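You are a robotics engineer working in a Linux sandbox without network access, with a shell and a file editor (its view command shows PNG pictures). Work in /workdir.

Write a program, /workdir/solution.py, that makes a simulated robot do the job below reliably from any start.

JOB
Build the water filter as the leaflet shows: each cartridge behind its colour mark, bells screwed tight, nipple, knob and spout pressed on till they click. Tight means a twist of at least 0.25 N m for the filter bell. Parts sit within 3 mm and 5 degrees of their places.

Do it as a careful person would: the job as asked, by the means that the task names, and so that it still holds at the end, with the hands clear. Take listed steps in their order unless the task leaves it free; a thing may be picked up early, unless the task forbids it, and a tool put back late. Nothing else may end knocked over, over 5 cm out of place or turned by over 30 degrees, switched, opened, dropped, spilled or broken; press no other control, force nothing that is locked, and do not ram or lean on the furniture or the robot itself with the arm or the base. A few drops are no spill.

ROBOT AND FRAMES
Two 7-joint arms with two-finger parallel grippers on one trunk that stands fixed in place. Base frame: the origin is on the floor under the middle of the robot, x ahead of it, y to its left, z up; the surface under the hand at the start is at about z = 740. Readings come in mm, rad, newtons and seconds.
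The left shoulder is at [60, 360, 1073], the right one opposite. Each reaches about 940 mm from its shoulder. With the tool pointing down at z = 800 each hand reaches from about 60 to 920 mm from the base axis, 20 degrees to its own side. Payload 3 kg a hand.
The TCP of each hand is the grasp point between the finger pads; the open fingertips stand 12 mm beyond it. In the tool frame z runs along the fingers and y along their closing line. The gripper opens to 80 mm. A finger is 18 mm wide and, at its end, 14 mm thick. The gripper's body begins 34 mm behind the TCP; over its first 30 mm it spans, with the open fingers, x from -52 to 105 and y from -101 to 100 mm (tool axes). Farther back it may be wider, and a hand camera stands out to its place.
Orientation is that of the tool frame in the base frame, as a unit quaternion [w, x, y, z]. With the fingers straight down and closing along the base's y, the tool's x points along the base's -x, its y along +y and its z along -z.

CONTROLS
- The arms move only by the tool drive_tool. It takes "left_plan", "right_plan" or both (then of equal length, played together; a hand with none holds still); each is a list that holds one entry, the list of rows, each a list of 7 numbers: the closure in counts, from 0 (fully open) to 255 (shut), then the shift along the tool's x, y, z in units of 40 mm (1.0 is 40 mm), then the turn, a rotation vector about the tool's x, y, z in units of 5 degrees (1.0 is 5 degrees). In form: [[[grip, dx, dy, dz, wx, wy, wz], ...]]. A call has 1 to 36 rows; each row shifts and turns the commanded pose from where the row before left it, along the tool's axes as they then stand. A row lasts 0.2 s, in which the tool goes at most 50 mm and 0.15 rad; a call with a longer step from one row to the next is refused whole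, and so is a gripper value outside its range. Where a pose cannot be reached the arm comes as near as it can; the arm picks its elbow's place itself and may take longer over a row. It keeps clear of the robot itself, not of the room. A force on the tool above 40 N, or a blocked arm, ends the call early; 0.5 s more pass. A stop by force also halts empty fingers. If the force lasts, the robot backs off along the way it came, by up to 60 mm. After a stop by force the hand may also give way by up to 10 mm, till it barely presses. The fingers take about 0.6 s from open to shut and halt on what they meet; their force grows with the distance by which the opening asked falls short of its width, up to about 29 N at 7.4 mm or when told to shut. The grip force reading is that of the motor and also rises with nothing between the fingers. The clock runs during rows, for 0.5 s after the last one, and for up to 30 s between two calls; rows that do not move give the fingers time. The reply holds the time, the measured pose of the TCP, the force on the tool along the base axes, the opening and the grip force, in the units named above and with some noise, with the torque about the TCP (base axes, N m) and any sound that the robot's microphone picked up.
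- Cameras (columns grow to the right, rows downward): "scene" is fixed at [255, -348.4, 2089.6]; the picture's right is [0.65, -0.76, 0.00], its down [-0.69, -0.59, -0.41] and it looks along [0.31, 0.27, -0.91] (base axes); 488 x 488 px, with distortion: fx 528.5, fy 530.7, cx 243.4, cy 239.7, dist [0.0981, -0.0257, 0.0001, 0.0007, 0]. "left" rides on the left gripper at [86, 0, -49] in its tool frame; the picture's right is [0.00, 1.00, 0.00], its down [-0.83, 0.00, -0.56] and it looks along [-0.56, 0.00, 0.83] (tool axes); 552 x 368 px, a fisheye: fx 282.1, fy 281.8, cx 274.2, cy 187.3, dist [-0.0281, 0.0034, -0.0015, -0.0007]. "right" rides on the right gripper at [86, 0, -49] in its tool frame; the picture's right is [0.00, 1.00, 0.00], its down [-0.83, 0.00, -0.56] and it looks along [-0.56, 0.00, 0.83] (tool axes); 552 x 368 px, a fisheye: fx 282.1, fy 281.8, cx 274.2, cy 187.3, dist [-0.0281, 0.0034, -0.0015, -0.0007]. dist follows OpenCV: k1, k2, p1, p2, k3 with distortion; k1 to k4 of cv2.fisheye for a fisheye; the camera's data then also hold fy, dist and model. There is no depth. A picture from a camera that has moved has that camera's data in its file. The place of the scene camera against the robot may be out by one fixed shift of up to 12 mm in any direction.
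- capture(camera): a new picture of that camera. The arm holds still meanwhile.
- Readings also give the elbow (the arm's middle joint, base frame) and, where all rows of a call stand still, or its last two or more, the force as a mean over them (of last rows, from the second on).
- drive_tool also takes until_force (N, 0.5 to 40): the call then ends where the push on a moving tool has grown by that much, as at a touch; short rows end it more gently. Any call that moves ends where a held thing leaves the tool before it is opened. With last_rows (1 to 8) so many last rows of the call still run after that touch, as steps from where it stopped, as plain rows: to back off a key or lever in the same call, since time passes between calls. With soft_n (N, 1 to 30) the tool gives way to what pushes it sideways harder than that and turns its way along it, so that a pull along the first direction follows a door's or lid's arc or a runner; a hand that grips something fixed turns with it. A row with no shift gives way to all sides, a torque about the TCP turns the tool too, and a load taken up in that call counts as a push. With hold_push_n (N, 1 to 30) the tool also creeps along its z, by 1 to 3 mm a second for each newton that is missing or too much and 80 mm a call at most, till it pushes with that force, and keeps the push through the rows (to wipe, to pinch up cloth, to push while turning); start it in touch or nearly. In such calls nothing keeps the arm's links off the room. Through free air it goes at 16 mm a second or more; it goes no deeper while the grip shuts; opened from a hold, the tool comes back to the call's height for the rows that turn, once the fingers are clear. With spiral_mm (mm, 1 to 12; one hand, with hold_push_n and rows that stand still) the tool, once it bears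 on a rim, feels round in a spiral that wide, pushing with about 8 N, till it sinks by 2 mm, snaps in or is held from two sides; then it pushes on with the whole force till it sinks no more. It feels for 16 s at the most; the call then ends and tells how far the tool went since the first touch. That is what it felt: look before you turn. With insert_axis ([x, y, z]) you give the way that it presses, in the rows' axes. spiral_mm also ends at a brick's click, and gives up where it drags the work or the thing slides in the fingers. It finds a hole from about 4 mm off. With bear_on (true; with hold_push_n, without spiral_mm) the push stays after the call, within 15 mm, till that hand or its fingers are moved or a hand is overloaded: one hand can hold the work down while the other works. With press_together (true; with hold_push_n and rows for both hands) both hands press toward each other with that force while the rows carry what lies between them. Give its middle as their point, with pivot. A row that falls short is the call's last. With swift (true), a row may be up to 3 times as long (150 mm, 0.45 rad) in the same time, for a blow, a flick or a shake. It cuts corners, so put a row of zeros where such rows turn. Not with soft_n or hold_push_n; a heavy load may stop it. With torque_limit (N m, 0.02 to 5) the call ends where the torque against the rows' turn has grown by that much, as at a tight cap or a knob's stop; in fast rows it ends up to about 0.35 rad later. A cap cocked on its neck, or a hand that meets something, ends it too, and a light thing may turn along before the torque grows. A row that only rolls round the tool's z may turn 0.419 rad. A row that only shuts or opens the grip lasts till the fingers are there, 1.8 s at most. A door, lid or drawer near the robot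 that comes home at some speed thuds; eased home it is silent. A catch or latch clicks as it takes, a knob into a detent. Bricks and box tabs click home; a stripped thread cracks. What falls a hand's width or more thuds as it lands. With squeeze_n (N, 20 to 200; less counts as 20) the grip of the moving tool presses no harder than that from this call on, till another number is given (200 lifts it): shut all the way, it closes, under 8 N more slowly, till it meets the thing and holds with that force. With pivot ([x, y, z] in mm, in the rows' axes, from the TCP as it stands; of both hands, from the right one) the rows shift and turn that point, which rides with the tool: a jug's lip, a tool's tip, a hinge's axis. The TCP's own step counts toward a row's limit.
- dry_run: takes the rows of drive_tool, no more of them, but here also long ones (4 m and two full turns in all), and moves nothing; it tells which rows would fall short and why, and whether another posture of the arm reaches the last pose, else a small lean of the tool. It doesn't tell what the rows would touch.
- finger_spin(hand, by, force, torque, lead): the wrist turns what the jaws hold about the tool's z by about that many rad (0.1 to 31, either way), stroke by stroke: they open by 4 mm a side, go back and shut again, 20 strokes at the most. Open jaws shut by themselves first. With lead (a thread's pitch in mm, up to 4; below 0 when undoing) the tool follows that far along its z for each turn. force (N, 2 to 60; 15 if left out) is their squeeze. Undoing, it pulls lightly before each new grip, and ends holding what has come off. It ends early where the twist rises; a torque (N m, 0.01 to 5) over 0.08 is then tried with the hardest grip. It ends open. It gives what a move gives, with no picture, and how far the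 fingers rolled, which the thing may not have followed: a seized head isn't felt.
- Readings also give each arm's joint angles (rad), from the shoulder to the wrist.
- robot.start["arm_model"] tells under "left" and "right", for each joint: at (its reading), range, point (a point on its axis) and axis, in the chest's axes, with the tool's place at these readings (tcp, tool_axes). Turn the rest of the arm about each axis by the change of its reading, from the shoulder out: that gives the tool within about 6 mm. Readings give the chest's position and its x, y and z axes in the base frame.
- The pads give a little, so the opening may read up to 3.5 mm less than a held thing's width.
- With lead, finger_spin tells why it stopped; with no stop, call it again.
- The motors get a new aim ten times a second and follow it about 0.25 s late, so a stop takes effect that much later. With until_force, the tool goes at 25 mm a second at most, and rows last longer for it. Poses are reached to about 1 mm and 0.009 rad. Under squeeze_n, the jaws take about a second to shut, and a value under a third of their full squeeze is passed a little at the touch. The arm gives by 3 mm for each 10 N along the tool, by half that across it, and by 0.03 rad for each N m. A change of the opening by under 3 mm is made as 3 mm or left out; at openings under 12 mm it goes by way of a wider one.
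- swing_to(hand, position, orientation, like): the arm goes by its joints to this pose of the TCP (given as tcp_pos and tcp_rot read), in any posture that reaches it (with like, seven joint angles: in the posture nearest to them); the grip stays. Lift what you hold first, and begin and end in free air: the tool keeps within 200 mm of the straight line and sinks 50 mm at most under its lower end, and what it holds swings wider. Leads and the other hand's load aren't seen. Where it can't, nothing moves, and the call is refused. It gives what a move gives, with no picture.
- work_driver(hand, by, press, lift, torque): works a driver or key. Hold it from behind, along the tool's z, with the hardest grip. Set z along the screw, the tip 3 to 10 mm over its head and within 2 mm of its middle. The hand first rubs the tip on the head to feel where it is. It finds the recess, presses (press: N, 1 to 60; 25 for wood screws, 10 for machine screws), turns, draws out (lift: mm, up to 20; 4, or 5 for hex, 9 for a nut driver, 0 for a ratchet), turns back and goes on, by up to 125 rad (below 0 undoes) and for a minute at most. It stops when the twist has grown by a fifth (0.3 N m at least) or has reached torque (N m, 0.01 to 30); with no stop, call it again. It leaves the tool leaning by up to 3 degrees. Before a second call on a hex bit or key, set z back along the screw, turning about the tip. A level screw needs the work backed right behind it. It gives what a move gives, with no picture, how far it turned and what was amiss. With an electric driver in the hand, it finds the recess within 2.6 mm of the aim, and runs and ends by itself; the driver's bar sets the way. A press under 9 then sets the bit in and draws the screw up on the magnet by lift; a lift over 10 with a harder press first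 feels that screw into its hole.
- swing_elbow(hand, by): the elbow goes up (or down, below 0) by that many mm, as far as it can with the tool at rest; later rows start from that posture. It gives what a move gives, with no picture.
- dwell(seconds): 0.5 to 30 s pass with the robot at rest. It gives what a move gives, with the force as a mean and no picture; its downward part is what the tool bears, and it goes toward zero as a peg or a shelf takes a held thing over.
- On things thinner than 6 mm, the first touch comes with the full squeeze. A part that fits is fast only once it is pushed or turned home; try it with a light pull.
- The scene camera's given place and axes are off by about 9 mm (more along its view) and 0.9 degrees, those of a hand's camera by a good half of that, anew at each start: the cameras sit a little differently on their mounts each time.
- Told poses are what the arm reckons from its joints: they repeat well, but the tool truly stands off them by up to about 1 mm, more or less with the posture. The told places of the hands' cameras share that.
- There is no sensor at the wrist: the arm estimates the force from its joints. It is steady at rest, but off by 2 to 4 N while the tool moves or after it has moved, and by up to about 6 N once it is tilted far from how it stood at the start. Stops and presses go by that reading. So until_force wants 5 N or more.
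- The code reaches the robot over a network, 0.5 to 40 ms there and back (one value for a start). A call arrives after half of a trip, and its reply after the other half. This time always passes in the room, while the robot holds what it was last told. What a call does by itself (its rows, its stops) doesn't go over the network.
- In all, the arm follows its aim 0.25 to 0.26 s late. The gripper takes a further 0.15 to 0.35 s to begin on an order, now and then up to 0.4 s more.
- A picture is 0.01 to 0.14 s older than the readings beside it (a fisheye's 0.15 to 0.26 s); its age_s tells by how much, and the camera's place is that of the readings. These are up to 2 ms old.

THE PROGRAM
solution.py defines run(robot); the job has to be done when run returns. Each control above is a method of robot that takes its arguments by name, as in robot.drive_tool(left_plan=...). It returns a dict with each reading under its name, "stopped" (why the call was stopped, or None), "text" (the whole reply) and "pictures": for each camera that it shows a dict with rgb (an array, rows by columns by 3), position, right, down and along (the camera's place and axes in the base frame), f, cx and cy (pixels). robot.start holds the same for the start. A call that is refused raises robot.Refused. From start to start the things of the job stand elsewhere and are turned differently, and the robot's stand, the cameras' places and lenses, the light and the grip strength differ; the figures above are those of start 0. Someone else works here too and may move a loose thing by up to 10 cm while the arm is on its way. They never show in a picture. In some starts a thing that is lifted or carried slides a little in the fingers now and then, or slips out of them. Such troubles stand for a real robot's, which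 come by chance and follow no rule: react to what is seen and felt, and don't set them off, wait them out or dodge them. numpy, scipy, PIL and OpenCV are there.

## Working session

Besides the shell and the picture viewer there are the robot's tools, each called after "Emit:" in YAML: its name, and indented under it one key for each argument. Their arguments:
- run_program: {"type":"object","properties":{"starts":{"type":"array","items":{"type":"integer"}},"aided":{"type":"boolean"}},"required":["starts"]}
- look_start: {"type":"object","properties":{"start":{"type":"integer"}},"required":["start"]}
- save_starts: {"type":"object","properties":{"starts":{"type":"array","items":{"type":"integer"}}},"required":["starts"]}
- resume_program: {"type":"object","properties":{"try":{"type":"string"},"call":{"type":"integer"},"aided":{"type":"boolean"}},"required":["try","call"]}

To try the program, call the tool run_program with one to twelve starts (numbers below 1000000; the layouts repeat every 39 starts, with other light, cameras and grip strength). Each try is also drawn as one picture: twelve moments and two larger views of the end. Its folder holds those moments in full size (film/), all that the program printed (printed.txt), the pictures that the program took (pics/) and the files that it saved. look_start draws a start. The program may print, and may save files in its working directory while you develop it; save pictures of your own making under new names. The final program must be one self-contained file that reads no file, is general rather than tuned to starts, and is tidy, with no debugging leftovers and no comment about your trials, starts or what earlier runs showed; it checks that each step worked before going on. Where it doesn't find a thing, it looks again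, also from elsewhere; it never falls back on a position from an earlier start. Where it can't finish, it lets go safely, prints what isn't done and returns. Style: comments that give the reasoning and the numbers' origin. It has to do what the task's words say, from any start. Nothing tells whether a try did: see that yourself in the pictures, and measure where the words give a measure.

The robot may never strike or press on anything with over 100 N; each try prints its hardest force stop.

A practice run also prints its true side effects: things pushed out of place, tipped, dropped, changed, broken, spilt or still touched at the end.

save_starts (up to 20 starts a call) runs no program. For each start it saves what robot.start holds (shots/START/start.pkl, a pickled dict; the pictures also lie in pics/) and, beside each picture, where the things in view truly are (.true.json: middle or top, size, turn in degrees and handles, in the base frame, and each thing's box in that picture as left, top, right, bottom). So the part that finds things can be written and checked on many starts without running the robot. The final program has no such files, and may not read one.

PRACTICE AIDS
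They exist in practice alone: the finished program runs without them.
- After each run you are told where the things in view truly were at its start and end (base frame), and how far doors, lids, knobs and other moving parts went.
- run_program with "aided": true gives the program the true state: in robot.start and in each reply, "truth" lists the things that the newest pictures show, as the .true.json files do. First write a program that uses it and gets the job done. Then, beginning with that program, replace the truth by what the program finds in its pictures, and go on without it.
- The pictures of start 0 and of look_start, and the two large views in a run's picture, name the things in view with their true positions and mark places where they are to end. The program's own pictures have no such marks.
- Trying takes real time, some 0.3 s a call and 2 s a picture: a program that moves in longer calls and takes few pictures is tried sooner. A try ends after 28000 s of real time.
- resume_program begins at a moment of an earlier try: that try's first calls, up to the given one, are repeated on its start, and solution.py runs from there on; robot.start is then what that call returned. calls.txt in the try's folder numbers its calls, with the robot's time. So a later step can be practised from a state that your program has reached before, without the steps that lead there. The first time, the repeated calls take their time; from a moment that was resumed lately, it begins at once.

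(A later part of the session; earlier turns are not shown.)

View /workdir/v/s0_scene.png

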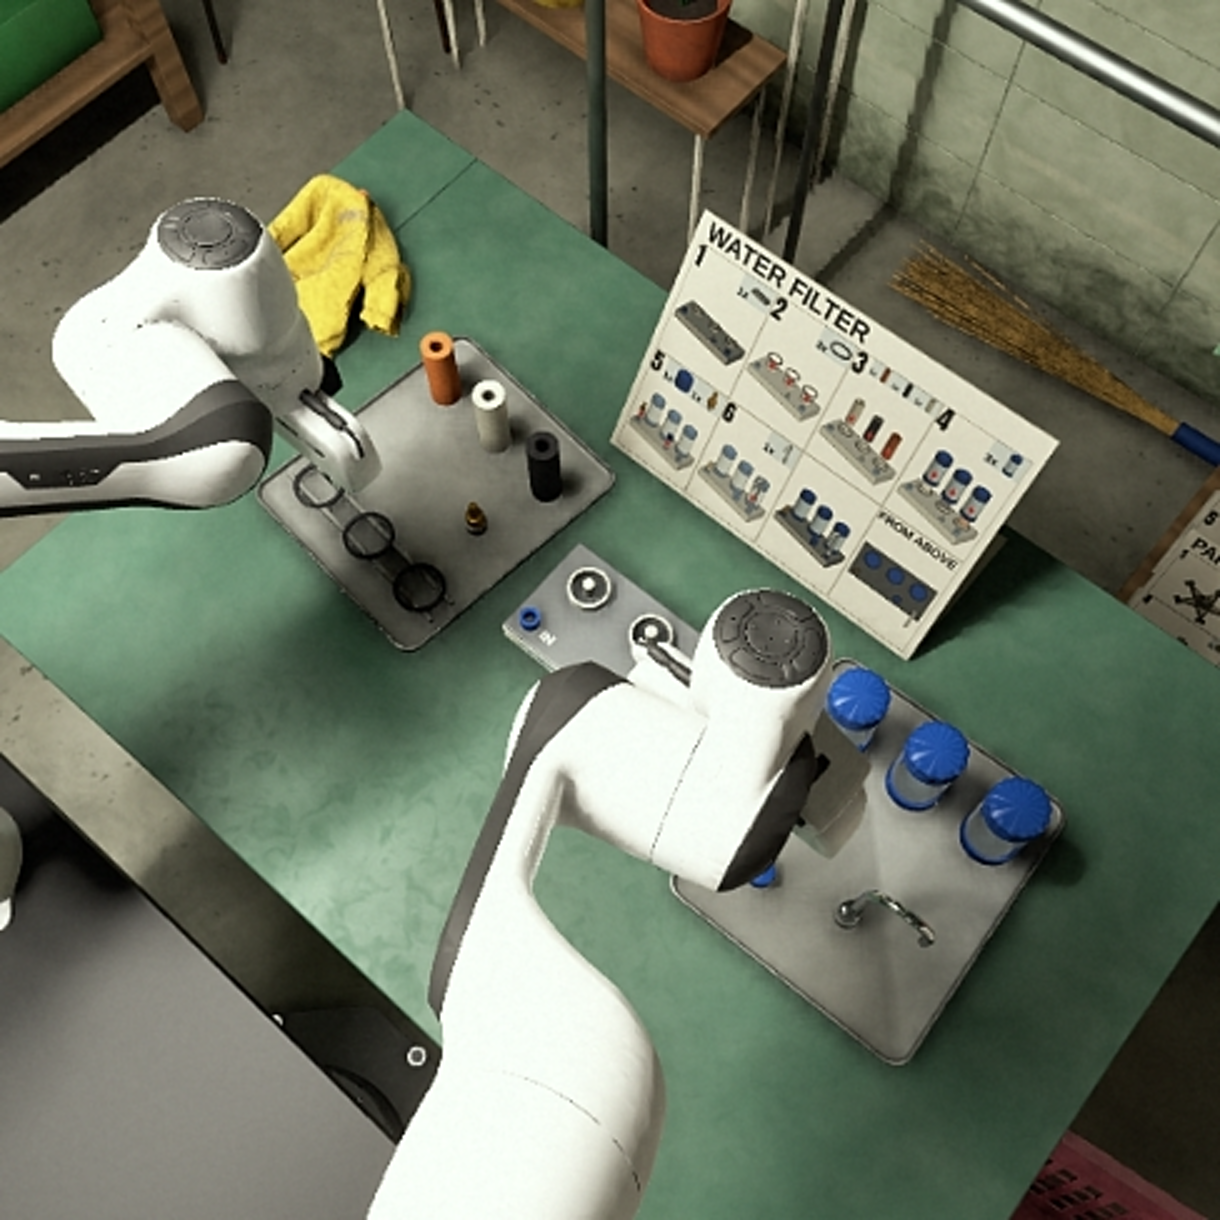

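View /workdir/v/s0_right.png

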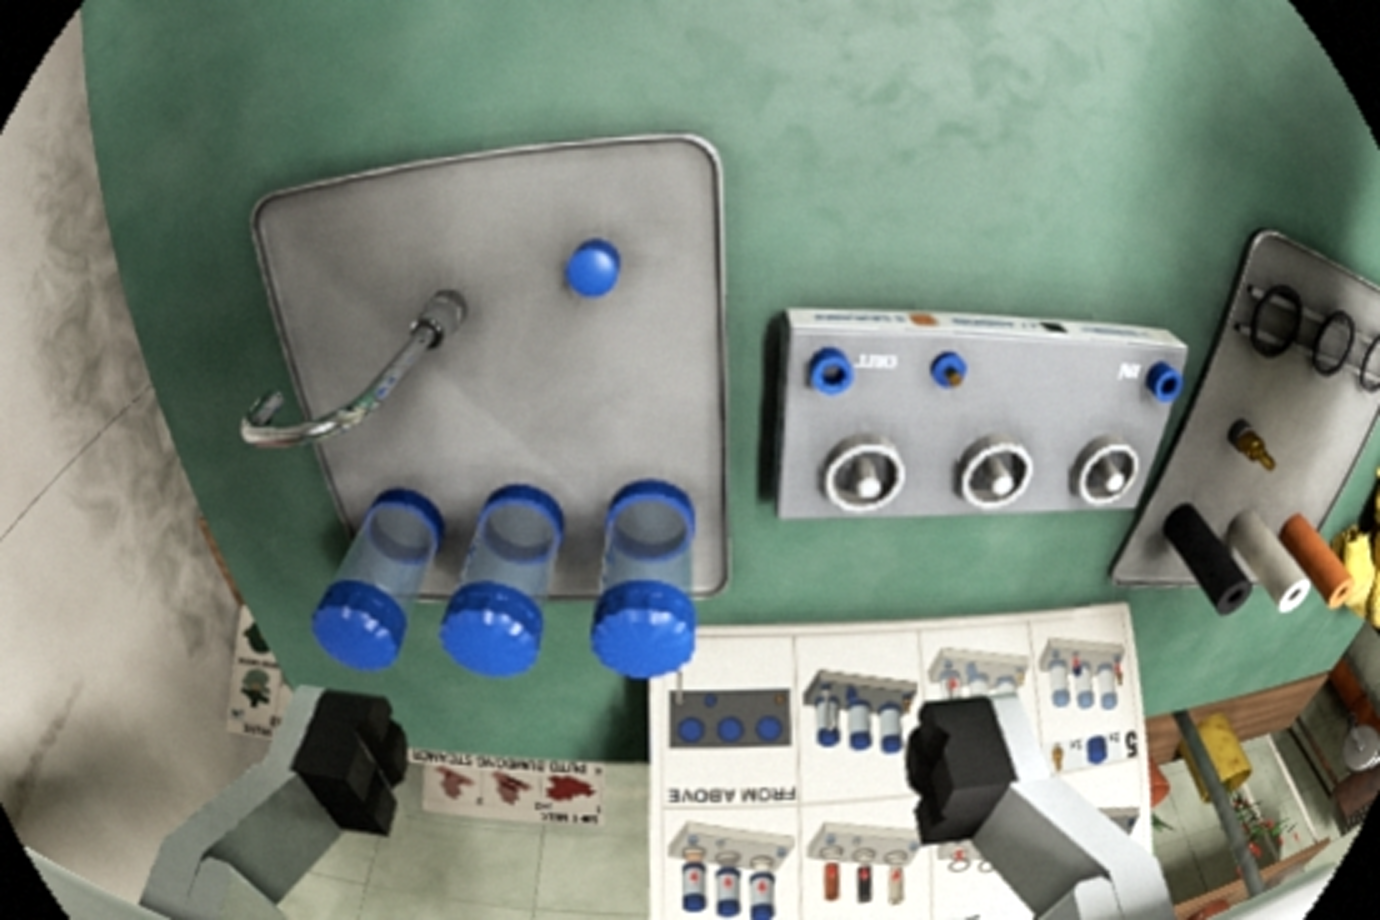

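View /workdir/v/scenes.png

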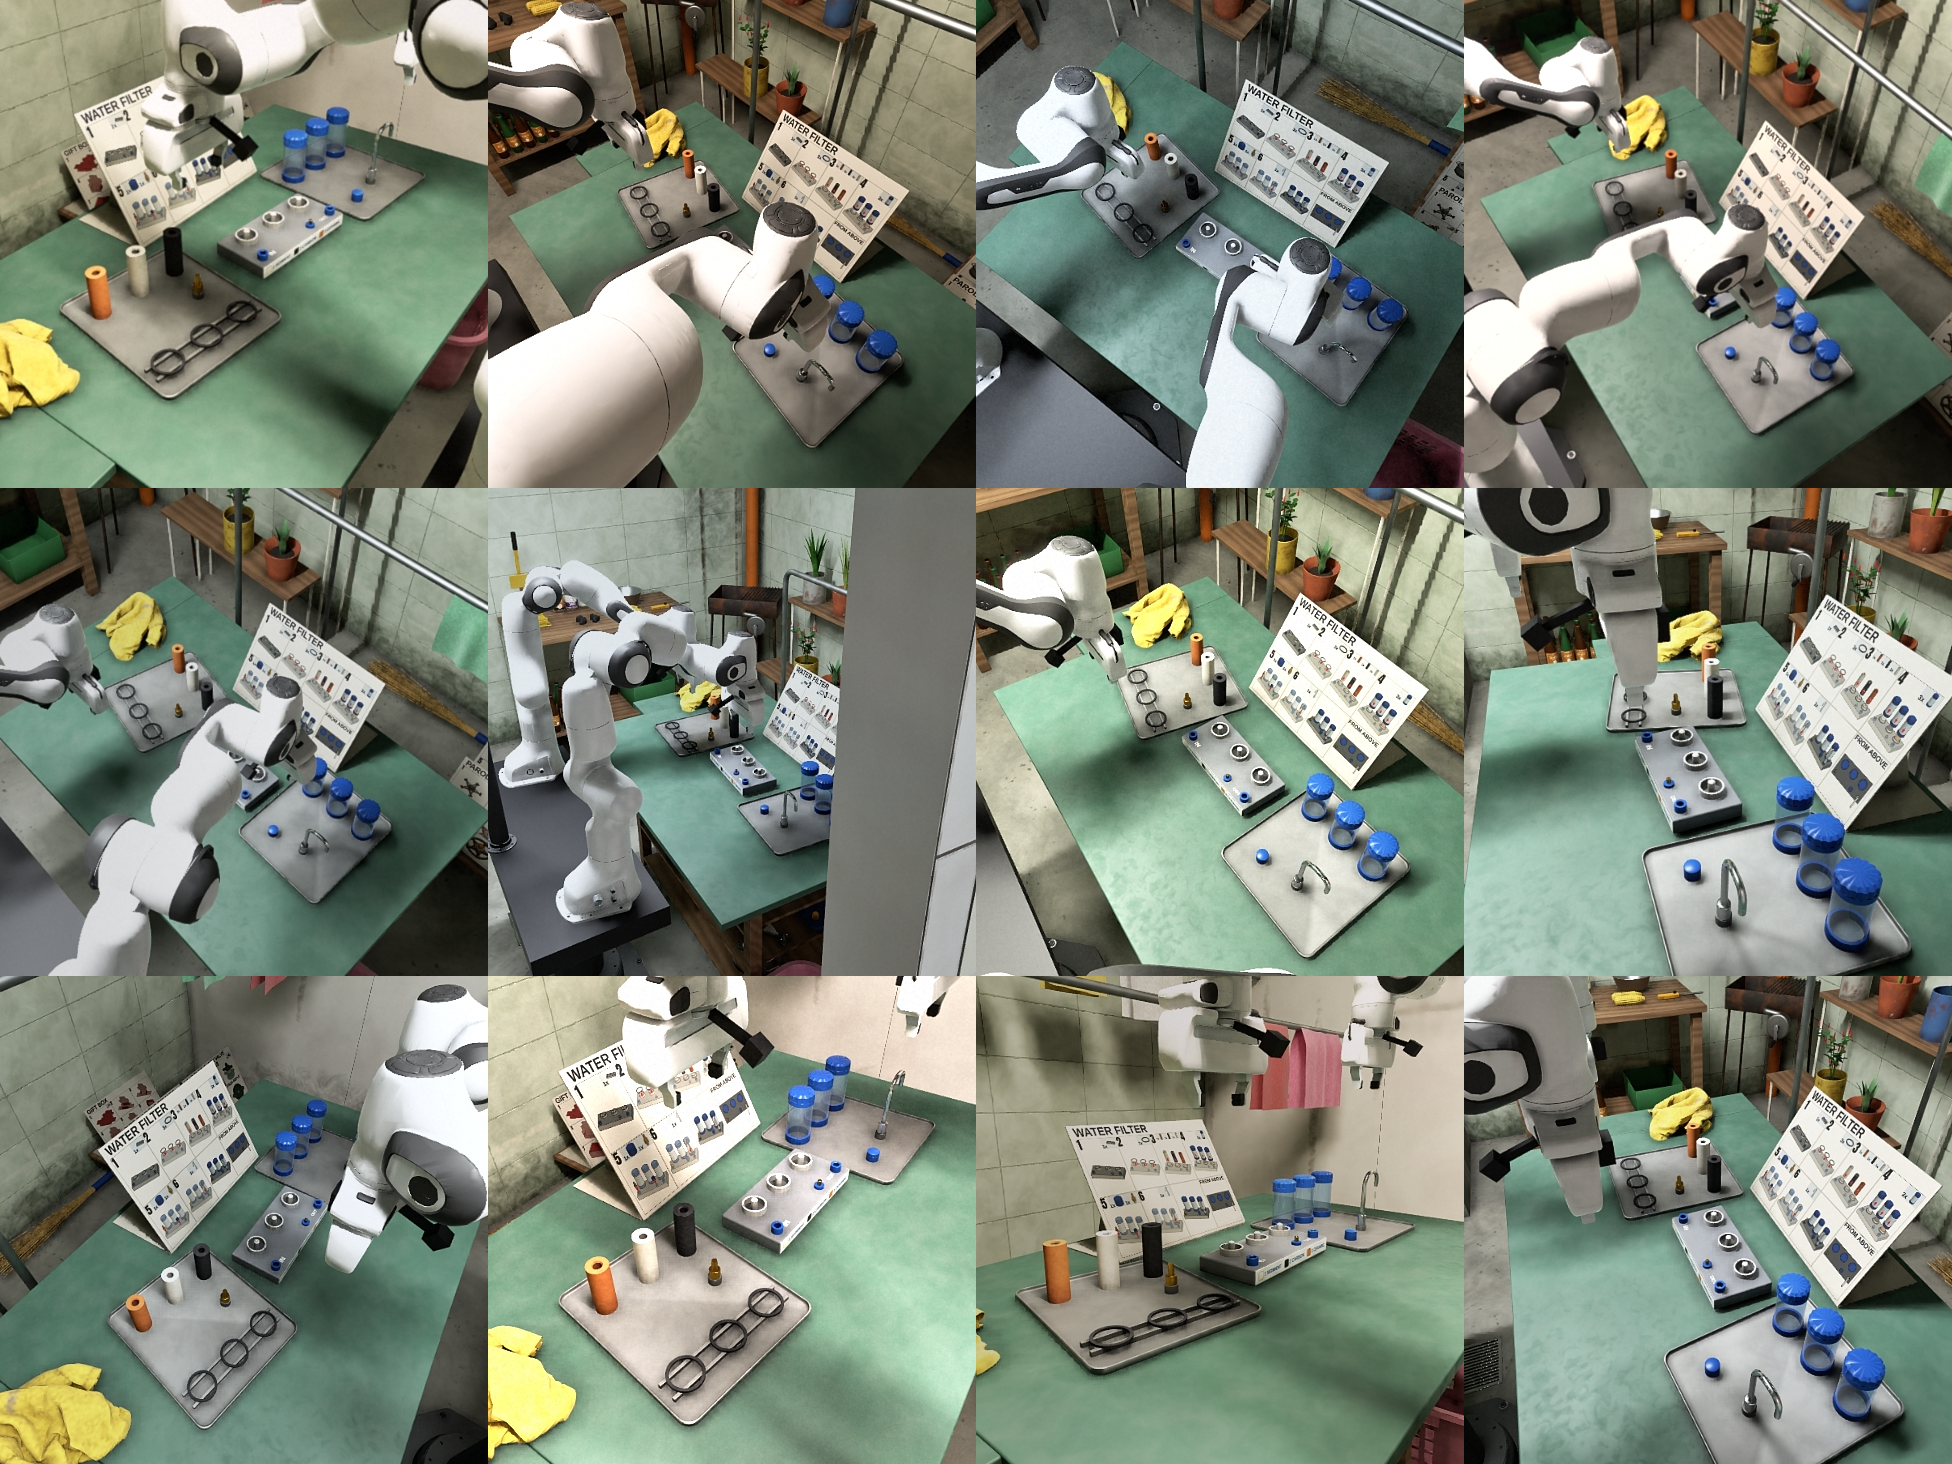

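```bash
cd /workdir; python3 - <<'E'
import json,pickle,numpy as np
np.set_printoptions(suppress=True,precision=3,linewidth=200)
from scipy.spatial.transform import Rotation as R
for s in range(39):
    st=pickle.load(open(f'shots/{s}/start.pkl','rb'))
    out=[]
    for h in['left','right']:
        q=st[h+'_tcp_rot'];Rm=R.from_quat([q[1],q[2],q[3],q[0]]).as_matrix()
        p=st['pictures'][h]
        out.append(f"{st[h+'_tcp_pos']} {q} cam {np.round(Rm.T@(p['position']-st[h+'_tcp_pos']),1)} f{p['f']} {p['rgb'].shape[:2]} {p['model']}")
    if s<12: print(s,out[0],'|',out[1],st['chest position'])
# local layouts
import collections
for s in range(39):
    T={}
    for c in ['scene','left','right']:
        for t in json.load(open(f'/workdir/shots/{s}/pics/000_{c}.true.json'))['things']:
            T[(t['name'],tuple(t['centre']))]=t
    names=collections.Counter(k[0] for k in T)
    extra=[ (k,T[k]['size']) for k in T if k[0] not in('filter base','seal ring','sediment cartridge','carbon cartridge','ceramic cartridge','filter bell','hose nipple','swan spout','tap knob','aluminium tray','baking tray')]
    def loc(tr,n):
        t=[v for k,v in T.items() if k[0]==tr]
        if not t: return None
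        t=t[0];a=np.radians(t['yaw']);M=np.array([[np.cos(a),np.sin(a)],[-np.sin(a),np.cos(a)]])
        return [tuple(int(x) for x in np.round(M@(np.array(k[1][:2])-t['centre'][:2]))) for k in sorted(T) if k[0]==n]
    print(s,extra,[loc('aluminium tray',n) for n in('sediment cartridge','carbon cartridge','ceramic cartridge','hose nipple')],[loc('baking tray',n) for n in ('tap knob','swan spout')])
E
```

```text
0 [542.3, 270.2, 1045.5] [0.0, 0.0, 1.0, 0.0] cam [ 86.6   0.6 -48.4] f282.1 (368, 552) fisheye | [548.6, -222.0, 1067.5] [0.0, 0.0, 1.0, 0.0] cam [ 86.5   0.  -49.3] f282.1 (368, 552) fisheye [-0.0, -0.0, 1072.9]
1 [634.8, 254.3, 1039.2] [0.0, 0.0, 1.0, 0.0] cam [ 86.    0.6 -48.5] f282.1 (368, 552) fisheye | [487.9, -247.9, 1083.8] [0.0, 0.0, 1.0, 0.0] cam [ 85.9   0.3 -49.2] f282.1 (368, 552) fisheye [-0.2, -0.1, 1073.1]
2 [529.2, 241.5, 1096.5] [0.0, 0.0, 1.0, 0.0] cam [ 86.7   0.6 -48.4] f282.1 (368, 552) fisheye | [545.4, -221.7, 1002.2] [0.0, 0.0, 1.0, 0.0] cam [ 86.3   0.4 -49.8] f282.1 (368, 552) fisheye [-0.0, 0.1, 1073.1]
3 [599.7, 268.5, 1078.3] [0.0, 0.0, 1.0, 0.0] cam [ 85.9  -0.7 -48.3] f282.1 (368, 552) fisheye | [589.8, -241.1, 1019.8] [0.0, 0.0, 1.0, 0.0] cam [ 85.7   0.1 -49.6] f282.1 (368, 552) fisheye [0.1, 0.1, 1073.0]
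4 [624.9, 294.4, 1064.5] [0.0, -0.001, 1.0, 0.0] cam [ 85.6   0.9 -48.4] f282.1 (368, 552) fisheye | [614.0, -314.6, 1083.8] [0.0, -0.001, 1.0, 0.0] cam [ 86.3   0.5 -49.7] f282.1 (368, 552) fisheye [0.2, 0.0, 1073.0]
5 [457.3, 279.7, 1040.5] [0.0, 0.0, 1.0, 0.0] cam [ 85.7   0.4 -48.4] f282.1 (368, 552) fisheye | [674.7, -177.4, 1017.7] [0.0, 0.0, 1.0, 0.0] cam [ 86.2   0.1 -49.7] f282.1 (368, 552) fisheye [-0.2, 0.1, 1073.1]
6 [574.2, 236.6, 995.5] [0.0, -0.001, 1.0, 0.0] cam [ 85.1   0.2 -48.2] f282.1 (368, 552) fisheye | [554.0, -199.3, 1045.9] [0.0, -0.001, 1.0, 0.0] cam [ 85.9   0.4 -49.9] f282.1 (368, 552) fisheye [-0.0, 0.1, 1072.9]
7 [513.8, 252.2, 1025.2] [0.0, -0.001, 1.0, 0.0] cam [ 86.6   0.3 -48.6] f282.1 (368, 552) fisheye | [382.6, -628.6, 994.1] [-0.002, 0.0, 1.0, 0.0] cam [ 86.5   0.2 -49.5] f282.1 (368, 552) fisheye [0.0, -0.1, 1072.9]
8 [437.0, 292.7, 1085.2] [0.0, 0.0, 1.0, 0.0] cam [ 85.7   0.8 -48.5] f282.1 (368, 552) fisheye | [568.5, -127.5, 1085.3] [-0.001, -0.001, 1.0, 0.0] cam [ 86.3   0.2 -49.9] f282.1 (368, 552) fisheye [0.1, 0.1, 1073.0]
9 [505.0, 115.0, 1081.5] [0.0, 0.0, 1.0, 0.0] cam [ 85.1   0.8 -47.3] f282.1 (368, 552) fisheye | [562.3, -266.3, 998.1] [0.0, -0.001, 1.0, 0.0] cam [ 86.2   0.7 -49.5] f282.1 (368, 552) fisheye [0.2, -0.1, 1072.9]
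10 [689.6, 109.1, 1097.6] [0.001, 0.0, 1.0, -0.001] cam [ 85.4   0.7 -48.4] f282.1 (368, 552) fisheye | [528.5, -291.8, 1082.7] [0.0, 0.0, 1.0, 0.001] cam [ 86.1   0.5 -49.8] f282.1 (368, 552) fisheye [-0.1, 0.0, 1073.1]
11 [580.3, 201.4, 1062.9] [0.0, 0.0, 1.0, 0.0] cam [ 86.5   0.6 -48.5] f282.1 (368, 552) fisheye | [590.3, -327.0, 1089.0] [0.0, -0.001, 1.0, 0.0] cam [ 86.7   0.2 -50. ] f282.1 (368, 552) fisheye [-0.0, 0.1, 1073.0]
0 [] [[(0, 90)], [(88, 90)], [(-88, 90)], [(69, 0)]] [[(-70, -91)], [(52, -70)]]
1 [] [[(-1, 90)], [(87, 90)], [(-88, 90)], [(70, 0)]] [[(-70, -89)], [(51, -70)]]
2 [] [[(-1, 90)], [(88, 91)], [(-88, 90)], [(70, 1)]] [[(-70, -89)], [(51, -70)]]
3 [] [[(0, 90)], [(88, 90)], [(-88, 90)], [(70, -1)]] [[(-70, -91)], [(52, -70)]]
4 [] [[(0, 90)], [(88, 90)], [(-88, 90)], [(70, -1)]] [[(-71, -89)], [(51, -70)]]
5 [(('filter leaflet', (1006.0, 16.0, 873.0)), [420.0, 193.0, 265.0])] [[(0, 90)], [(88, 90)], [(-88, 90)], [(71, 0)]] [[(-70, -90)], [(52, -70)]]
6 [] [[(-1, 89)], [(87, 90)], [(-89, 89)], [(69, 0)]] [[(-70, -91)], [(52, -71)]]
7 [] [[(0, 90)], [(88, 90)], [(-88, 90)], [(70, -1)]] [None, None]
8 [] [None, None, None, None] [[(-70, -90)], [(52, -70)]]
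9 [] [[(0, 90)], [(88, 90)], [(-88, 90)], [(70, -1)]] [[(-71, -90)], [(52, -71)]]
10 [(('filter leaflet', (956.0, -134.0, 873.0)), [420.0, 193.0, 265.0])] [[(0, 90)], [(88, 90)], [(-88, 89)], [(70, 0)]] [[(-70, -90)], [(52, -71)]]
11 [] [[(0, 90)], [(88, 90)], [(-88, 90)], [(70, -1)]] [[(-69, -91)], [(52, -70)]]
12 [] [[(0, 90)], [(88, 90)], [(-88, 90)], [(70, 0)]] [None, None]
13 [] [[(1, 90)], [(89, 90)], [(-87, 91)], [(70, 0)]] [[(-71, -90)], [(51, -71)]]
14 [] [[(0, 90)], [(88, 90)], [(-88, 90)], [(71, 0)]] [[(-70, -90)], [(53, -69)]]
15 [] [[(0, 90)], [(88, 90)], [(-88, 90)], [(70, -1)]] [[(-71, -90)], [(51, -71)]]
16 [] [[(-1, 89)], [(88, 91)], [(-89, 89)], [(70, 0)]] [[(-69, -90)], [(52, -71)]]
17 [] [[(0, 90)], [(88, 91)], [(-88, 90)], [(70, 1)]] [[(-69, -90)], [(52, -70)]]
18 [] [[(0, 90)], [(88, 90)], [(-88, 90)], [(70, -1)]] [[(-70, -90)], [(52, -70)]]
19 [] [[(0, 90)], [(88, 90)], [(-88, 90)], [(70, -1)]] [[(-69, -90)], [(52, -71)]]
20 [] [[(0, 90)], [(88, 90)], [(-88, 90)], [(70, -1)]] [[(-70, -90)], [(52, -70)]]
21 [] [[(0, 90)], [(88, 90)], [(-88, 90)], [(71, 0)]] [[(-70, -89)], [(52, -69)]]
22 [] [[(0, 90)], [(88, 89)], [(-88, 90)], [(70, -1)]] [[(-70, -90)], [(52, -70)]]
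23 [(('filter leaflet', (956.0, 16.0, 873.0)), [420.0, 193.0, 265.0])] [[(0, 91)], [(88, 90)], [(-87, 91)], [(71, 1)]] [[(-69, -90)], [(52, -70)]]
24 [] [[(0, 90)], [(88, 89)], [(-87, 91)], [(71, 0)]] [[(-69, -90)], [(52, -70)]]
25 [] [[(0, 90)], [(88, 90)], [(-88, 90)], [(70, -1)]] [None, None]
26 [] [[(0, 90)], [(88, 90)], [(-88, 90)], [(71, 0)]] [[(-70, -90)], [(52, -71)]]
27 [] [[(0, 90)], [(88, 90)], [(-88, 90)], [(70, -1)]] [[(-70, -90)], [(52, -71)]]
28 [] [[(0, 90)], [(88, 90)], [(-88, 89)], [(70, 0)]] [[(-70, -90)], [(52, -70)]]
29 [] [[(0, 90)], [(88, 90)], [(-88, 90)], [(70, -1)]] [[(-70, -90)], [(52, -71)]]
30 [] [[(0, 90)], [(88, 90)], [(-88, 90)], [(70, -1)]] [[(-69, -89)], [(52, -70)]]
31 [] [[(-1, 90)], [(87, 90)], [(-89, 89)], [(70, 0)]] [[(-70, -90)], [(52, -70)]]
32 [] [[(0, 90)], [(88, 90)], [(-88, 90)], [(70, -1)]] [None, None]
33 [] [[(0, 90)], [(88, 90)], [(-88, 90)], [(71, 0)]] [[(-70, -90)], [(52, -71)]]
34 [(('filter leaflet', (956.0, -34.0, 873.0)), [420.0, 193.0, 265.0])] [[(0, 90)], [(88, 90)], [(-88, 90)], [(70, 0)]] [[(-70, -90)], [(52, -70)]]
35 [] [[(-1, 91)], [(87, 91)], [(-89, 89)], [(70, 1)]] [[(-71, -90)], [(52, -70)]]
36 [] [[(0, 90)], [(88, 90)], [(-88, 90)], [(70, -1)]] [None, None]
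37 [] [[(-1, 90)], [(88, 91)], [(-88, 90)], [(70, 1)]] [[(-70, -90)], [(52, -70)]]
38 [] [[(0, 90)], [(89, 89)], [(-88, 90)], [(71, 0)]] [[(-70, -90)], [(52, -70)]]
```

```bash
cd /workdir; mkdir -p dev; cat > dev/explore_head.py <<'E'
import numpy as np, cv2, json, pickle, time
from scipy.spatial.transform import Rotation as Rot
np.set_printoptions(suppress=True,precision=2,linewidth=200)
DOWN=np.diag([-1.,1.,-1.])
def Rz(d): return Rot.from_euler('z',d,degrees=True).as_matrix()
def Ry(d): return Rot.from_euler('y',d,degrees=True).as_matrix()
def Rx(d): return Rot.from_euler('x',d,degrees=True).as_matrix()
class Bot:
    def __init__(s,robot):
        s.r=robot; s.last=robot.start; s.grip={'left':0,'right':0}; s.n=0
    def pose(s,h):
        q=s.last[h+'_tcp_rot']
        return np.array(s.last[h+'_tcp_pos'],float),Rot.from_quat([q[1],q[2],q[3],q[0]]).as_matrix()
    def rows(s,h,p,R,step=45,rstep=0.14,p0=None,R0=None):
        if p0 is None: p0,R0=s.pose(h)
        d=np.array(p,float)-p0; w=Rot.from_matrix(R0.T@R).as_rotvec()
        n=int(max(1,np.ceil(np.linalg.norm(d)/step),np.ceil(np.linalg.norm(w)/rstep)))
        out=[];Rc=R0
        for i in range(n):
            out.append([s.grip[h],*(Rc.T@d/n/40),*(np.degrees(w/n)/5)])
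            Rc=Rc@Rot.from_rotvec(w/n).as_matrix()
        return [[float(x) for x in r] for r in out]
    def drive(s,h,rows,**kw):
        s.last=s.r.drive_tool(**{h+'_plan':[rows]},**kw); return s.last
    def goto(s,h,p,R,step=45,rstep=0.14,still=0,**kw):
        rows=s.rows(h,p,R,step,rstep)+[[s.grip[h],0,0,0,0,0,0]]*still
        while rows:
            s.drive(h,rows[:36],**kw); rows=rows[36:]
            if s.last['stopped']: break
        q,Q=s.pose(h)
        print(h,'goto',np.array(p),'err',q-p,np.degrees(Rot.from_matrix(Q@R.T).as_rotvec()),'F',s.last[h+'_wrist_force'],'open',s.last[h+'_opening'],s.last['stopped'],'t',s.last['time_s'])
        return s.last
    def setgrip(s,h,g,n=1,**kw):
        s.grip[h]=g; s.drive(h,[[g,0,0,0,0,0,0]]*n,**kw)
        print(h,'grip',g,'open',s.last[h+'_opening'],'gf',s.last[h+'_grasp_force'],'F',s.last[h+'_wrist_force'],s.last['stopped'])
    def snap(s,h,name):
        r=s.r.capture(camera=h); s.last={**s.last,**r}
        pickle.dump(r,open(f'{name}.pkl','wb'))
        return r
E
cat dev/explore_head.py > solution.py; cat >> solution.py <<'E'
def run(robot):
    b=Bot(robot)
    print([m for m in dir(robot) if not m.startswith('_')])
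    r=b.goto('right',[548,-330,1060],DOWN)
    print(r['text'],r.keys(),r['pictures'].keys())
    r=b.goto('left',[720,80,1000],Ry(-25)@DOWN)
    r=b.snap('left','leaf0'); print(r['text'],r.keys())
    b.goto('left',[800,90,960],Ry(-30)@DOWN); b.snap('left','leaf1')
    b.goto('left',[800,-120,960],Ry(-30)@DOWN); b.snap('left','leaf2')
    b.goto('left',[790,-120,900],Ry(-30)@DOWN); b.snap('left','leaf3')
    b.goto('left',[790,90,900],Ry(-30)@DOWN); b.snap('left','leaf4')
    b.goto('left',[667,-27,900],DOWN); b.snap('left','base0')
    b.goto('left',[600,-27,840],DOWN); b.snap('left','base1')
    b.goto('left',[560,-27,800],Ry(-25)@DOWN); b.snap('left','base2')
    b.goto('left',[560,-27,850],DOWN)
    b.goto('left',[690,60,830],DOWN); b.snap('left','base3')
    b.goto('left',[630,90,830],DOWN); b.snap('left','base4')
    b.goto('left',[630,-80,830],DOWN); b.snap('left','base5')
    b.goto('left',[630,100,880],DOWN)
    b.goto('left',[679,219,840],DOWN); b.snap('left','nip0')
    b.goto('left',[590,299,820],DOWN); b.snap('left','ring0')
    b.goto('left',[530,299,790],Ry(-25)@DOWN); b.snap('left','ring1')
    b.goto('left',[630,219,800],Ry(-25)@DOWN); b.snap('left','nip1')
    b.goto('left',[630,219,900],DOWN)
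    b.goto('left',[776,279,890],DOWN); b.snap('left','cart0')
    b.goto('right',[576,-265,1000],DOWN)
    b.goto('right',[576,-250,820],DOWN); b.snap('right','knob0')
    b.goto('right',[520,-265,800],Ry(-25)@DOWN); b.snap('right','knob1')
    b.goto('right',[500,-400,840],Ry(-40)@DOWN); b.snap('right','spout0')
    b.goto('right',[500,-400,950],DOWN)
    b.goto('right',[600,-400,950],DOWN); b.snap('right','spout1')
    b.goto('right',[750,-328,930],DOWN); b.snap('right','bell0')
    b.goto('right',[680,-260,930],DOWN)
    b.goto('right',[680,-240,850],Ry(-30)@DOWN); b.snap('right','bell1')
    b.goto('right',[600,-260,1000],DOWN)
E
```

```text
(no output)
```

Emit:
run_program:
  starts: [0]
  aided: true

```text
start 0: the program ran to its end; ended at 48 s after 52 calls; force stops 0; side effects: none; picture: runs/003_start0/film.png
truly, at the start (base frame, mm): filter base middle [667.0, -27.0, 769.0], turned -89.0 degrees; seal ring middle [598.0, 386.0, 754.0], turned -96.0 degrees; sediment cartridge middle [776.0, 279.0, 792.0], turned -96.0 degrees; seal ring middle [589.0, 299.0, 754.0], turned -96.0 degrees; carbon cartridge middle [766.0, 191.0, 792.0], turned -96.0 degrees; seal ring middle [579.0, 211.0, 754.0], turned -96.0 degrees; ceramic cartridge middle [785.0, 366.0, 792.0], turned -96.0 degrees; filter bell middle [750.0, -240.0, 804.0], turned -88.0 degrees; filter bell middle [754.0, -328.0, 804.0], turned -88.0 degrees; filter bell middle [757.0, -416.0, 804.0], turned -88.0 degrees; hose nipple middle [679.0, 219.0, 770.0], turned -96.0 degrees; swan spout middle [601.0, -386.0, 817.0], turned 2.0 degrees; tap knob middle [576.0, -265.0, 755.0], turned -88.0 degrees; aluminium tray middle [686.0, 288.0, 749.0], turned -96.0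 degrees; baking tray middle [669.0, -332.0, 749.0], turned -88.0 degrees
truly, at the end (base frame, mm): filter base middle [667.0, -27.0, 769.0], turned -89.0 degrees; seal ring middle [598.0, 386.0, 754.0], turned -96.0 degrees; sediment cartridge middle [776.0, 279.0, 792.0], turned -96.0 degrees; seal ring middle [589.0, 299.0, 754.0], turned -96.0 degrees; carbon cartridge middle [766.0, 191.0, 792.0], turned -96.0 degrees; seal ring middle [579.0, 211.0, 754.0], turned -96.0 degrees; ceramic cartridge middle [785.0, 366.0, 792.0], turned -96.0 degrees; filter bell middle [750.0, -240.0, 804.0], turned -88.0 degrees; filter bell middle [754.0, -328.0, 804.0], turned -88.0 degrees; filter bell middle [757.0, -416.0, 804.0], turned -88.0 degrees; hose nipple middle [679.0, 219.0, 770.0], turned -96.0 degrees; swan spout middle [601.0, -386.0, 817.0], turned 2.0 degrees; tap knob middle [576.0, -265.0, 755.0], turned -88.0 degrees; aluminium tray middle [686.0, 288.0, 749.0], turned -96.0 degrees; baking tray middle [669.0, -332.0, 749.0], turned -88.0 degrees; yellow t-shirt middle [810.0, 583.0, 766.0], its own corners (two of the hem, then the upper outer ends) [[775.0, 600.0, 742.0], [761.0, 581.0, 742.0], [809.0, 496.0, 741.0], [723.0, 680.0, 741.0]], the middle of its top edge [820.0, 636.0, 741.0], 24% lying open
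-0.34 -0.11] F [0.3, 2.2, 0.1] open 80.1 None t 12.2
left goto [600 -27 840] err [-0.7 -0.1  0. ] [-0.11  0.    0.  ] F [-0.7, 1.1, 0.9] open 80.1 None t 13.2
left goto [560 -27 800] err [0.2 0.1 0.9] [-0.32  0.4   0.4 ] F [-0.1, 1.4, 1.1] open 80.1 None t 14.6
left goto [560 -27 850] err [-0.3 -1.4 -0.2] [ 0.23  0.   -0.46] F [-0.4, 1.0, -0.5] open 80.1 None t 15.9
left goto [690  60 830] err [-0.1 -0.9  0.6] [ 0.23 -0.11 -0.23] F [-0.7, 0.4, 0.4] open 80.1 None t 18.1
left goto [630  90 830] err [ 0.   0.9 -0.8] [-0.11  0.11  0.34] F [-0.4, 0.5, 0.0] open 80.1 None t 19.8
left goto [630 -80 830] err [ 0.3  0.6 -0.5] [0.11 0.23 0.34] F [-0.3, 1.2, -0.8] open 80.1 None t 21.2
left goto [630 100 880] err [-0.2 -0.9  0.3] [-0.23 -0.23 -0.46] F [0.9, 0.7, 0.1] open 80.1 None t 22.8
left goto [679 219 840] err [ 0.6 -0.2  0.3] [-0.11 -0.11 -0.11] F [-0.6, 1.4, 2.2] open 80.1 None t 24.1
left goto [590 299 820] err [-0.6  0.9  0.7] [ 0.23 -0.23  0.  ] F [0.0, -0.2, 1.3] open 80.1 None t 25.3
left goto [530 299 790] err [-0.1 -0.8  0.6] [-0.14  0.4   0.09] F [0.6, 1.7, 1.3] open 80.1 None t 26.8
left goto [630 219 800] err [ 0.3  0.6 -0.5] [0.2  0.04 0.16] F [-0.8, 1.0, -0.2] open 80.1 None t 27.9
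left goto [630 219 900] err [ 0.1 -0.6  0.1] [ 0.23 -0.23 -0.23] F [-1.1, 0.6, 0.8] open 80.1 None t 29.3
left goto [776 279 890] err [-0.3  0.8  0. ] [-0.46  0.11  0.  ] F [-0.1, 0.5, 1.3] open 80.1 None t 30.7
right goto [ 576 -265 1000] err [-0.5 -0.8  1. ] [0. 0. 0.] F [-0.6, -0.3, 0.7] open 80.1 None t 32.6
right goto [ 576 -250  820] err [ 0.1  0.2 -0.1] [0. 0. 0.] F [-0.9, -0.2, 0.3] open 80.1 None t 34.3
right goto [ 520 -265  800] err [-0.2  0.9 -0.3] [0.22 0.18 0.05] F [-0.8, -1.1, 0.8] open 80.1 None t 35.8
right goto [ 500 -400  840] err [ 10.9  73.3 -21.2] [0.03 8.2  0.25] F [-1.3, -1.5, 2.3] open 80.1 None t 37.1
right goto [ 500 -400  950] err [ 0.6  0.7 -0.1] [-0.11  0.46 -0.23] F [-0.6, -0.3, 1.0] open 80.1 None t 39.3
right goto [ 600 -400  950] err [-0.8 -0.1  0.6] [-0.11 -0.23 -0.34] F [-2.0, 0.2, 0.6] open 80.1 None t 41.2
right goto [ 750 -328  930] err [-0.6  0.9  0.5] [0.23 0.   0.23] F [-0.9, -0.6, 0.3] open 80.1 None t 42.7
right goto [ 680 -260  930] err [ 0.7 -1.2 -0.2] [-0.11  0.11  0.  ] F [-1.1, -0.1, 1.1] open 80.1 None t 44.6
right goto [ 680 -240  850] err [0.6 0.1 0.4] [0.22 0.09 0.06] F [0.2, -1.9, 2.3] open 80.1 None t 46.1
right goto [ 600 -260 1000] err [-1.   1.2 -1.5] [-0.11 -0.46  0.11] F [-1.6, 0.0, 0.2] open 80.1 None t 47.5
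```

```bash
cd /workdir; ls runs/003_start0 runs/003_start0/*/ | head -120; head -c 4000 runs/003_start0/printed.txt; head -20 runs/003_start0/calls.txt | cut -c1-200
```

```text
runs/003_start0:
base0.pkl
base1.pkl
base2.pkl
base3.pkl
base4.pkl
base5.pkl
bell0.pkl
bell1.pkl
calls.txt
cart0.pkl
film
film.png
knob0.pkl
knob1.pkl
leaf0.pkl
leaf1.pkl
leaf2.pkl
leaf3.pkl
leaf4.pkl
nip0.pkl
nip1.pkl
pics
printed.txt
ring0.pkl
ring1.pkl
solution.py
spout0.pkl
spout1.pkl

runs/003_start0/film/:
00_0s.png
01_6s.png
02_12s.png
03_12s.png
04_18s.png
05_24s.png
06_29s.png
07_34s.png
08_41s.png
09_41s.png
10_47s.png
11_48s.png

runs/003_start0/pics/:
000_left.json
000_left.png
000_right.json
000_right.png
000_scene.json
000_scene.png
003_left.json
003_left.png
006_left.json
006_left.png
008_left.json
008_left.png
010_left.json
010_left.png
012_left.json
012_left.png
015_left.json
015_left.png
017_left.json
017_left.png
019_left.json
019_left.png
023_left.json
023_left.png
025_left.json
025_left.png
027_left.json
027_left.png
031_left.json
031_left.png
033_left.json
033_left.png
035_left.json
035_left.png
037_left.json
037_left.png
041_left.json
041_left.png
044_right.json
044_right.png
047_right.json
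047_right.png
049_right.json
049_right.png
053_right.json
053_right.png
055_right.json
055_right.png
058_right.json
058_right.png
['Refused', 'start']
right goto [ 548 -330 1060] err [ 0.6  0.2 -0.2] [-0.11  0.    0.  ] F [-1.1, -0.8, -0.5] open 80.1 None t 1.9
time_s: 1.9
left_tcp_pos: [542.3, 270.2, 1045.5]
left_tcp_rot: [0.0, 0.0, 1.0, 0.0]
left_wrist_force: [-0.4, -0.2, 0.1]
left_moment: [0.08, -0.01, 0.02]
left_opening: 80.1
left_grasp_force: 0.1
left_joint angles: [0.096, -0.14, 0.086, 2.3, 0.014, 0.981, 0.173]
left_elbow: [95.9, 349.0, 1397.0]
right_tcp_pos: [548.6, -329.8, 1059.8]
right_tcp_rot: [0.0, 0.0, 1.0, -0.001]
right_wrist_force: [-1.1, -0.8, -0.5]
right_moment: [-0.01, -0.02, 0.02]
right_opening: 80.1
right_grasp_force: 0.1
right_joint angles: [0.082, -0.159, -0.017, 2.283, -0.005, 1.019, 0.066]
right_elbow: [91.0, -359.1, 1398.0]
right joints allow a turn about the tool's z of: [1.92, -3.665]
chest position: [-0.0, -0.0, 1072.9]
chest axes: [[1.0, 0.0, 0.0], [0.0, 1.0, 0.0], [0.0, 0.0, 1.0]] dict_keys(['stopped', 'text', 'time_s', 'left_tcp_pos', 'left_tcp_rot', 'left_wrist_force', 'left_moment', 'left_opening', 'left_grasp_force', 'left_joint angles', 'left_elbow', 'right_tcp_pos', 'right_tcp_rot', 'right_wrist_force', 'right_moment', 'right_opening', 'right_grasp_force', 'right_joint angles', 'right_elbow', "right joints allow a turn about the tool's z of", 'chest position', 'chest axes', 'truth', 'pictures']) dict_keys([])
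left goto [ 720   80 1000] err [0.8 1.2 0.5] [ 0.   -0.07  0.  ] F [-1.2, -0.2, 0.5] open 80.1 None t 4.4
taken dict_keys(['stopped', 'text', 'taken', 'truth', 'pictures'])
left goto [800  90 960] err [-0.9 -1.5 -0.7] [0.   0.09 0.  ] F [-1.2, 1.7, -0.2] open 80.1 None t 6.2
left goto [ 800 -120  960] err [-0.1  0.1  0.1] [0.  0.2 0. ] F [-0.4, 0.4, -0.2] open 80.1 None t 8.0
left goto [ 790 -120  900] err [ 0.3  0.6 -0.6] [-0.03 -0.13  0.11] F [0.2, 1.9, 0.0] open 80.1 None t 9.2
left goto [790  90 900] err [ 0.6 -0.2  0.8] [-0.22 -0.13 -0.06] F [-0.4, 0.0, 0.5] open 80.1 None t 10.8
left goto [667 -27 900] err [-0.2  0.4 -0.7] [ 0.34 -0.34 -0.11] F [0.3, 2.2, 0.1] open 80.1 None t 12.2
left goto [600 -27 840] err [-0.7 -0.1  0. ] [-0.11  0.    0.  ] F [-0.7, 1.1, 0.9] open 80.1 None t 13.2
left goto [560 -27 800] err [0.2 0.1 0.9] [-0.32  0.4   0.4 ] F [-0.1, 1.4, 1.1] open 80.1 None t 14.6
left goto [560 -27 850] err [-0.3 -1.4 -0.2] [ 0.23  0.   -0.46] F [-0.4, 1.0, -0.5] open 80.1 None t 15.9
left goto [690  60 830] err [-0.1 -0.9  0.6] [ 0.23 -0.11 -0.23] F [-0.7, 0.4, 0.4] open 80.1 None t 18.1
left goto [630  90 830] err [ 0.   0.9 -0.8] [-0.11  0.11  0.34] F [-0.4, 0.5, 0.0] open 80.1 None t 19.8
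left goto [630 -80 830] err [ 0.3  0.6 -0.5] [0.11 0.23 0.34] F [-0.3, 1.2, -0.8] open 80.1 None t 21.2
left goto [630 100 880] err [-0.2 -0.9  0.3] [-0.23 -0.23 -0.46] F [0.9, 0.7, 0.1] open 80.1 None t 22.8
left goto [679 219 840] err [ 0.6 -0.2  0.3] [-0.11 -0.11 -0.11] F [-0.6, 1.4, 2.2] open 80.1 None t 24.1
left goto [590 299 820] err [-0.6  0.9  0.7] [ 0.23 -0.23  0.  ] F [0.0, -0.2, 1.3] open 80.1 None t 25.3
left goto [530 299 790] err [-0.1 -0.8  0.6] [-0.14  0.4   0.09] F [0.6, 1.7, 1.3] open 80.1 None t 26.8
left goto [630 219 800] err [ 0.3  0.6 -0.5] [0.2  0.04 0.16] F [-0.8, 1.0, -0.2] open 80.1 None t 27.9
left goto [630 219 900] err [ 0.1 -0.6  0.1] [ 0.23 -0.23 -0.23] F [-1.1, 0.6, 0.8] open 80.1 None t 29.3
left goto [776 279 890] err [-0.3  0.8  0. ] [-0.46  0.11  0.  ] F [-0.1, 0.5, 1.3] open 80.1 None t 30.7
right goto [ 576 -265 1000] err [-0.5 -0.8  1. ] [0. 0. 0.] F [-0.6, -0.3, 0.7] open 80.1 None t 32.6
right goto [ 576 -250  820] err [ 0.1  0.2 -0.1] [0. 0. 0.] F [-0.9, -0.2, 0.3] open 80.1 None t 34.3
right goto [ 520 -265  800] err [-0.2  0.9 -0.3] [0.22 0.18 0.05] F [-0.8, -1.1, 0.8] open 80.1 None t 35.8
right goto [ 500 -400  840] err [ 10.9  73.3 -21.2] [0.03 8.2  0.25] F [-1.3, -1.5, 2.3] open 80.1 None t 37.1
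right goto [ 500 -400  950] err [ 0.6  0.7 -0.1] [-0.11  0.46 -0.23] F [-0.6, -0.3, 1.0] open 80.1 None t 39.3
right goto [ 600 -400  950] err [-0.8 -0.1  0.6] [-0.11 -0.231 1.9 s drive_tool
2 4.4 s drive_tool
3 4.5 s capture
4 6.2 s drive_tool
5 6.2 s capture
6 8.0 s drive_tool
7 8.1 s capture
8 9.2 s drive_tool
9 9.3 s capture
10 10.8 s drive_tool
11 10.8 s capture
12 12.2 s drive_tool
13 12.2 s capture
14 13.2 s drive_tool
15 13.2 s capture
16 14.6 s drive_tool
17 14.6 s capture
18 15.9 s drive_tool
19 18.1 s drive_tool
20 18.1 s capture
```

```bash
cd /workdir; cat > dev/mont.py <<'E'
import sys,pickle,cv2,numpy as np
def load(p):
    if p.endswith('.pkl'):
        r=pickle.load(open(p,'rb')); pic=list(r['pictures'].values())[0] if 'pictures' in r else r
        return pic['rgb'][:,:,::-1].copy()
    return cv2.imread(p)
def mont(paths,out,cols=2,sc=1.8,rot=True):
    ims=[]
    for p in paths:
        im=load(p)
        if rot: im=np.ascontiguousarray(im[::-1,::-1])
        im=cv2.resize(im,None,fx=sc,fy=sc,interpolation=cv2.INTER_CUBIC)
        cv2.putText(im,p.split('/')[-1],(5,20),0,0.7,(0,255,255),2); ims.append(im)
    while len(ims)%cols: ims.append(ims[0]*0)
    cv2.imwrite(out,np.vstack([np.hstack(ims[i:i+cols]) for i in range(0,len(ims),cols)]))
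if __name__=='__main__':
    mont(sys.argv[4:],sys.argv[1],int(sys.argv[2]),float(sys.argv[3]))
E
D=runs/003_start0; python3 dev/mont.py v/a.png 2 1.8 $D/leaf{1,2,4,3}.pkl;python3 dev/mont.py v/b.png 2 1.8 $D/base{0,1,2,3,4,5}.pkl; python3 dev/mont.py v/c.png 2 1.8 $D/{nip0,nip1,ring0,ring1,cart0,knob0}.pkl;  python3 dev/mont.py v/d.png 2 1.8 $D/{knob1,spout0,spout1,bell0,bell1,leaf0}.pkl
```

```text
(no output)
```

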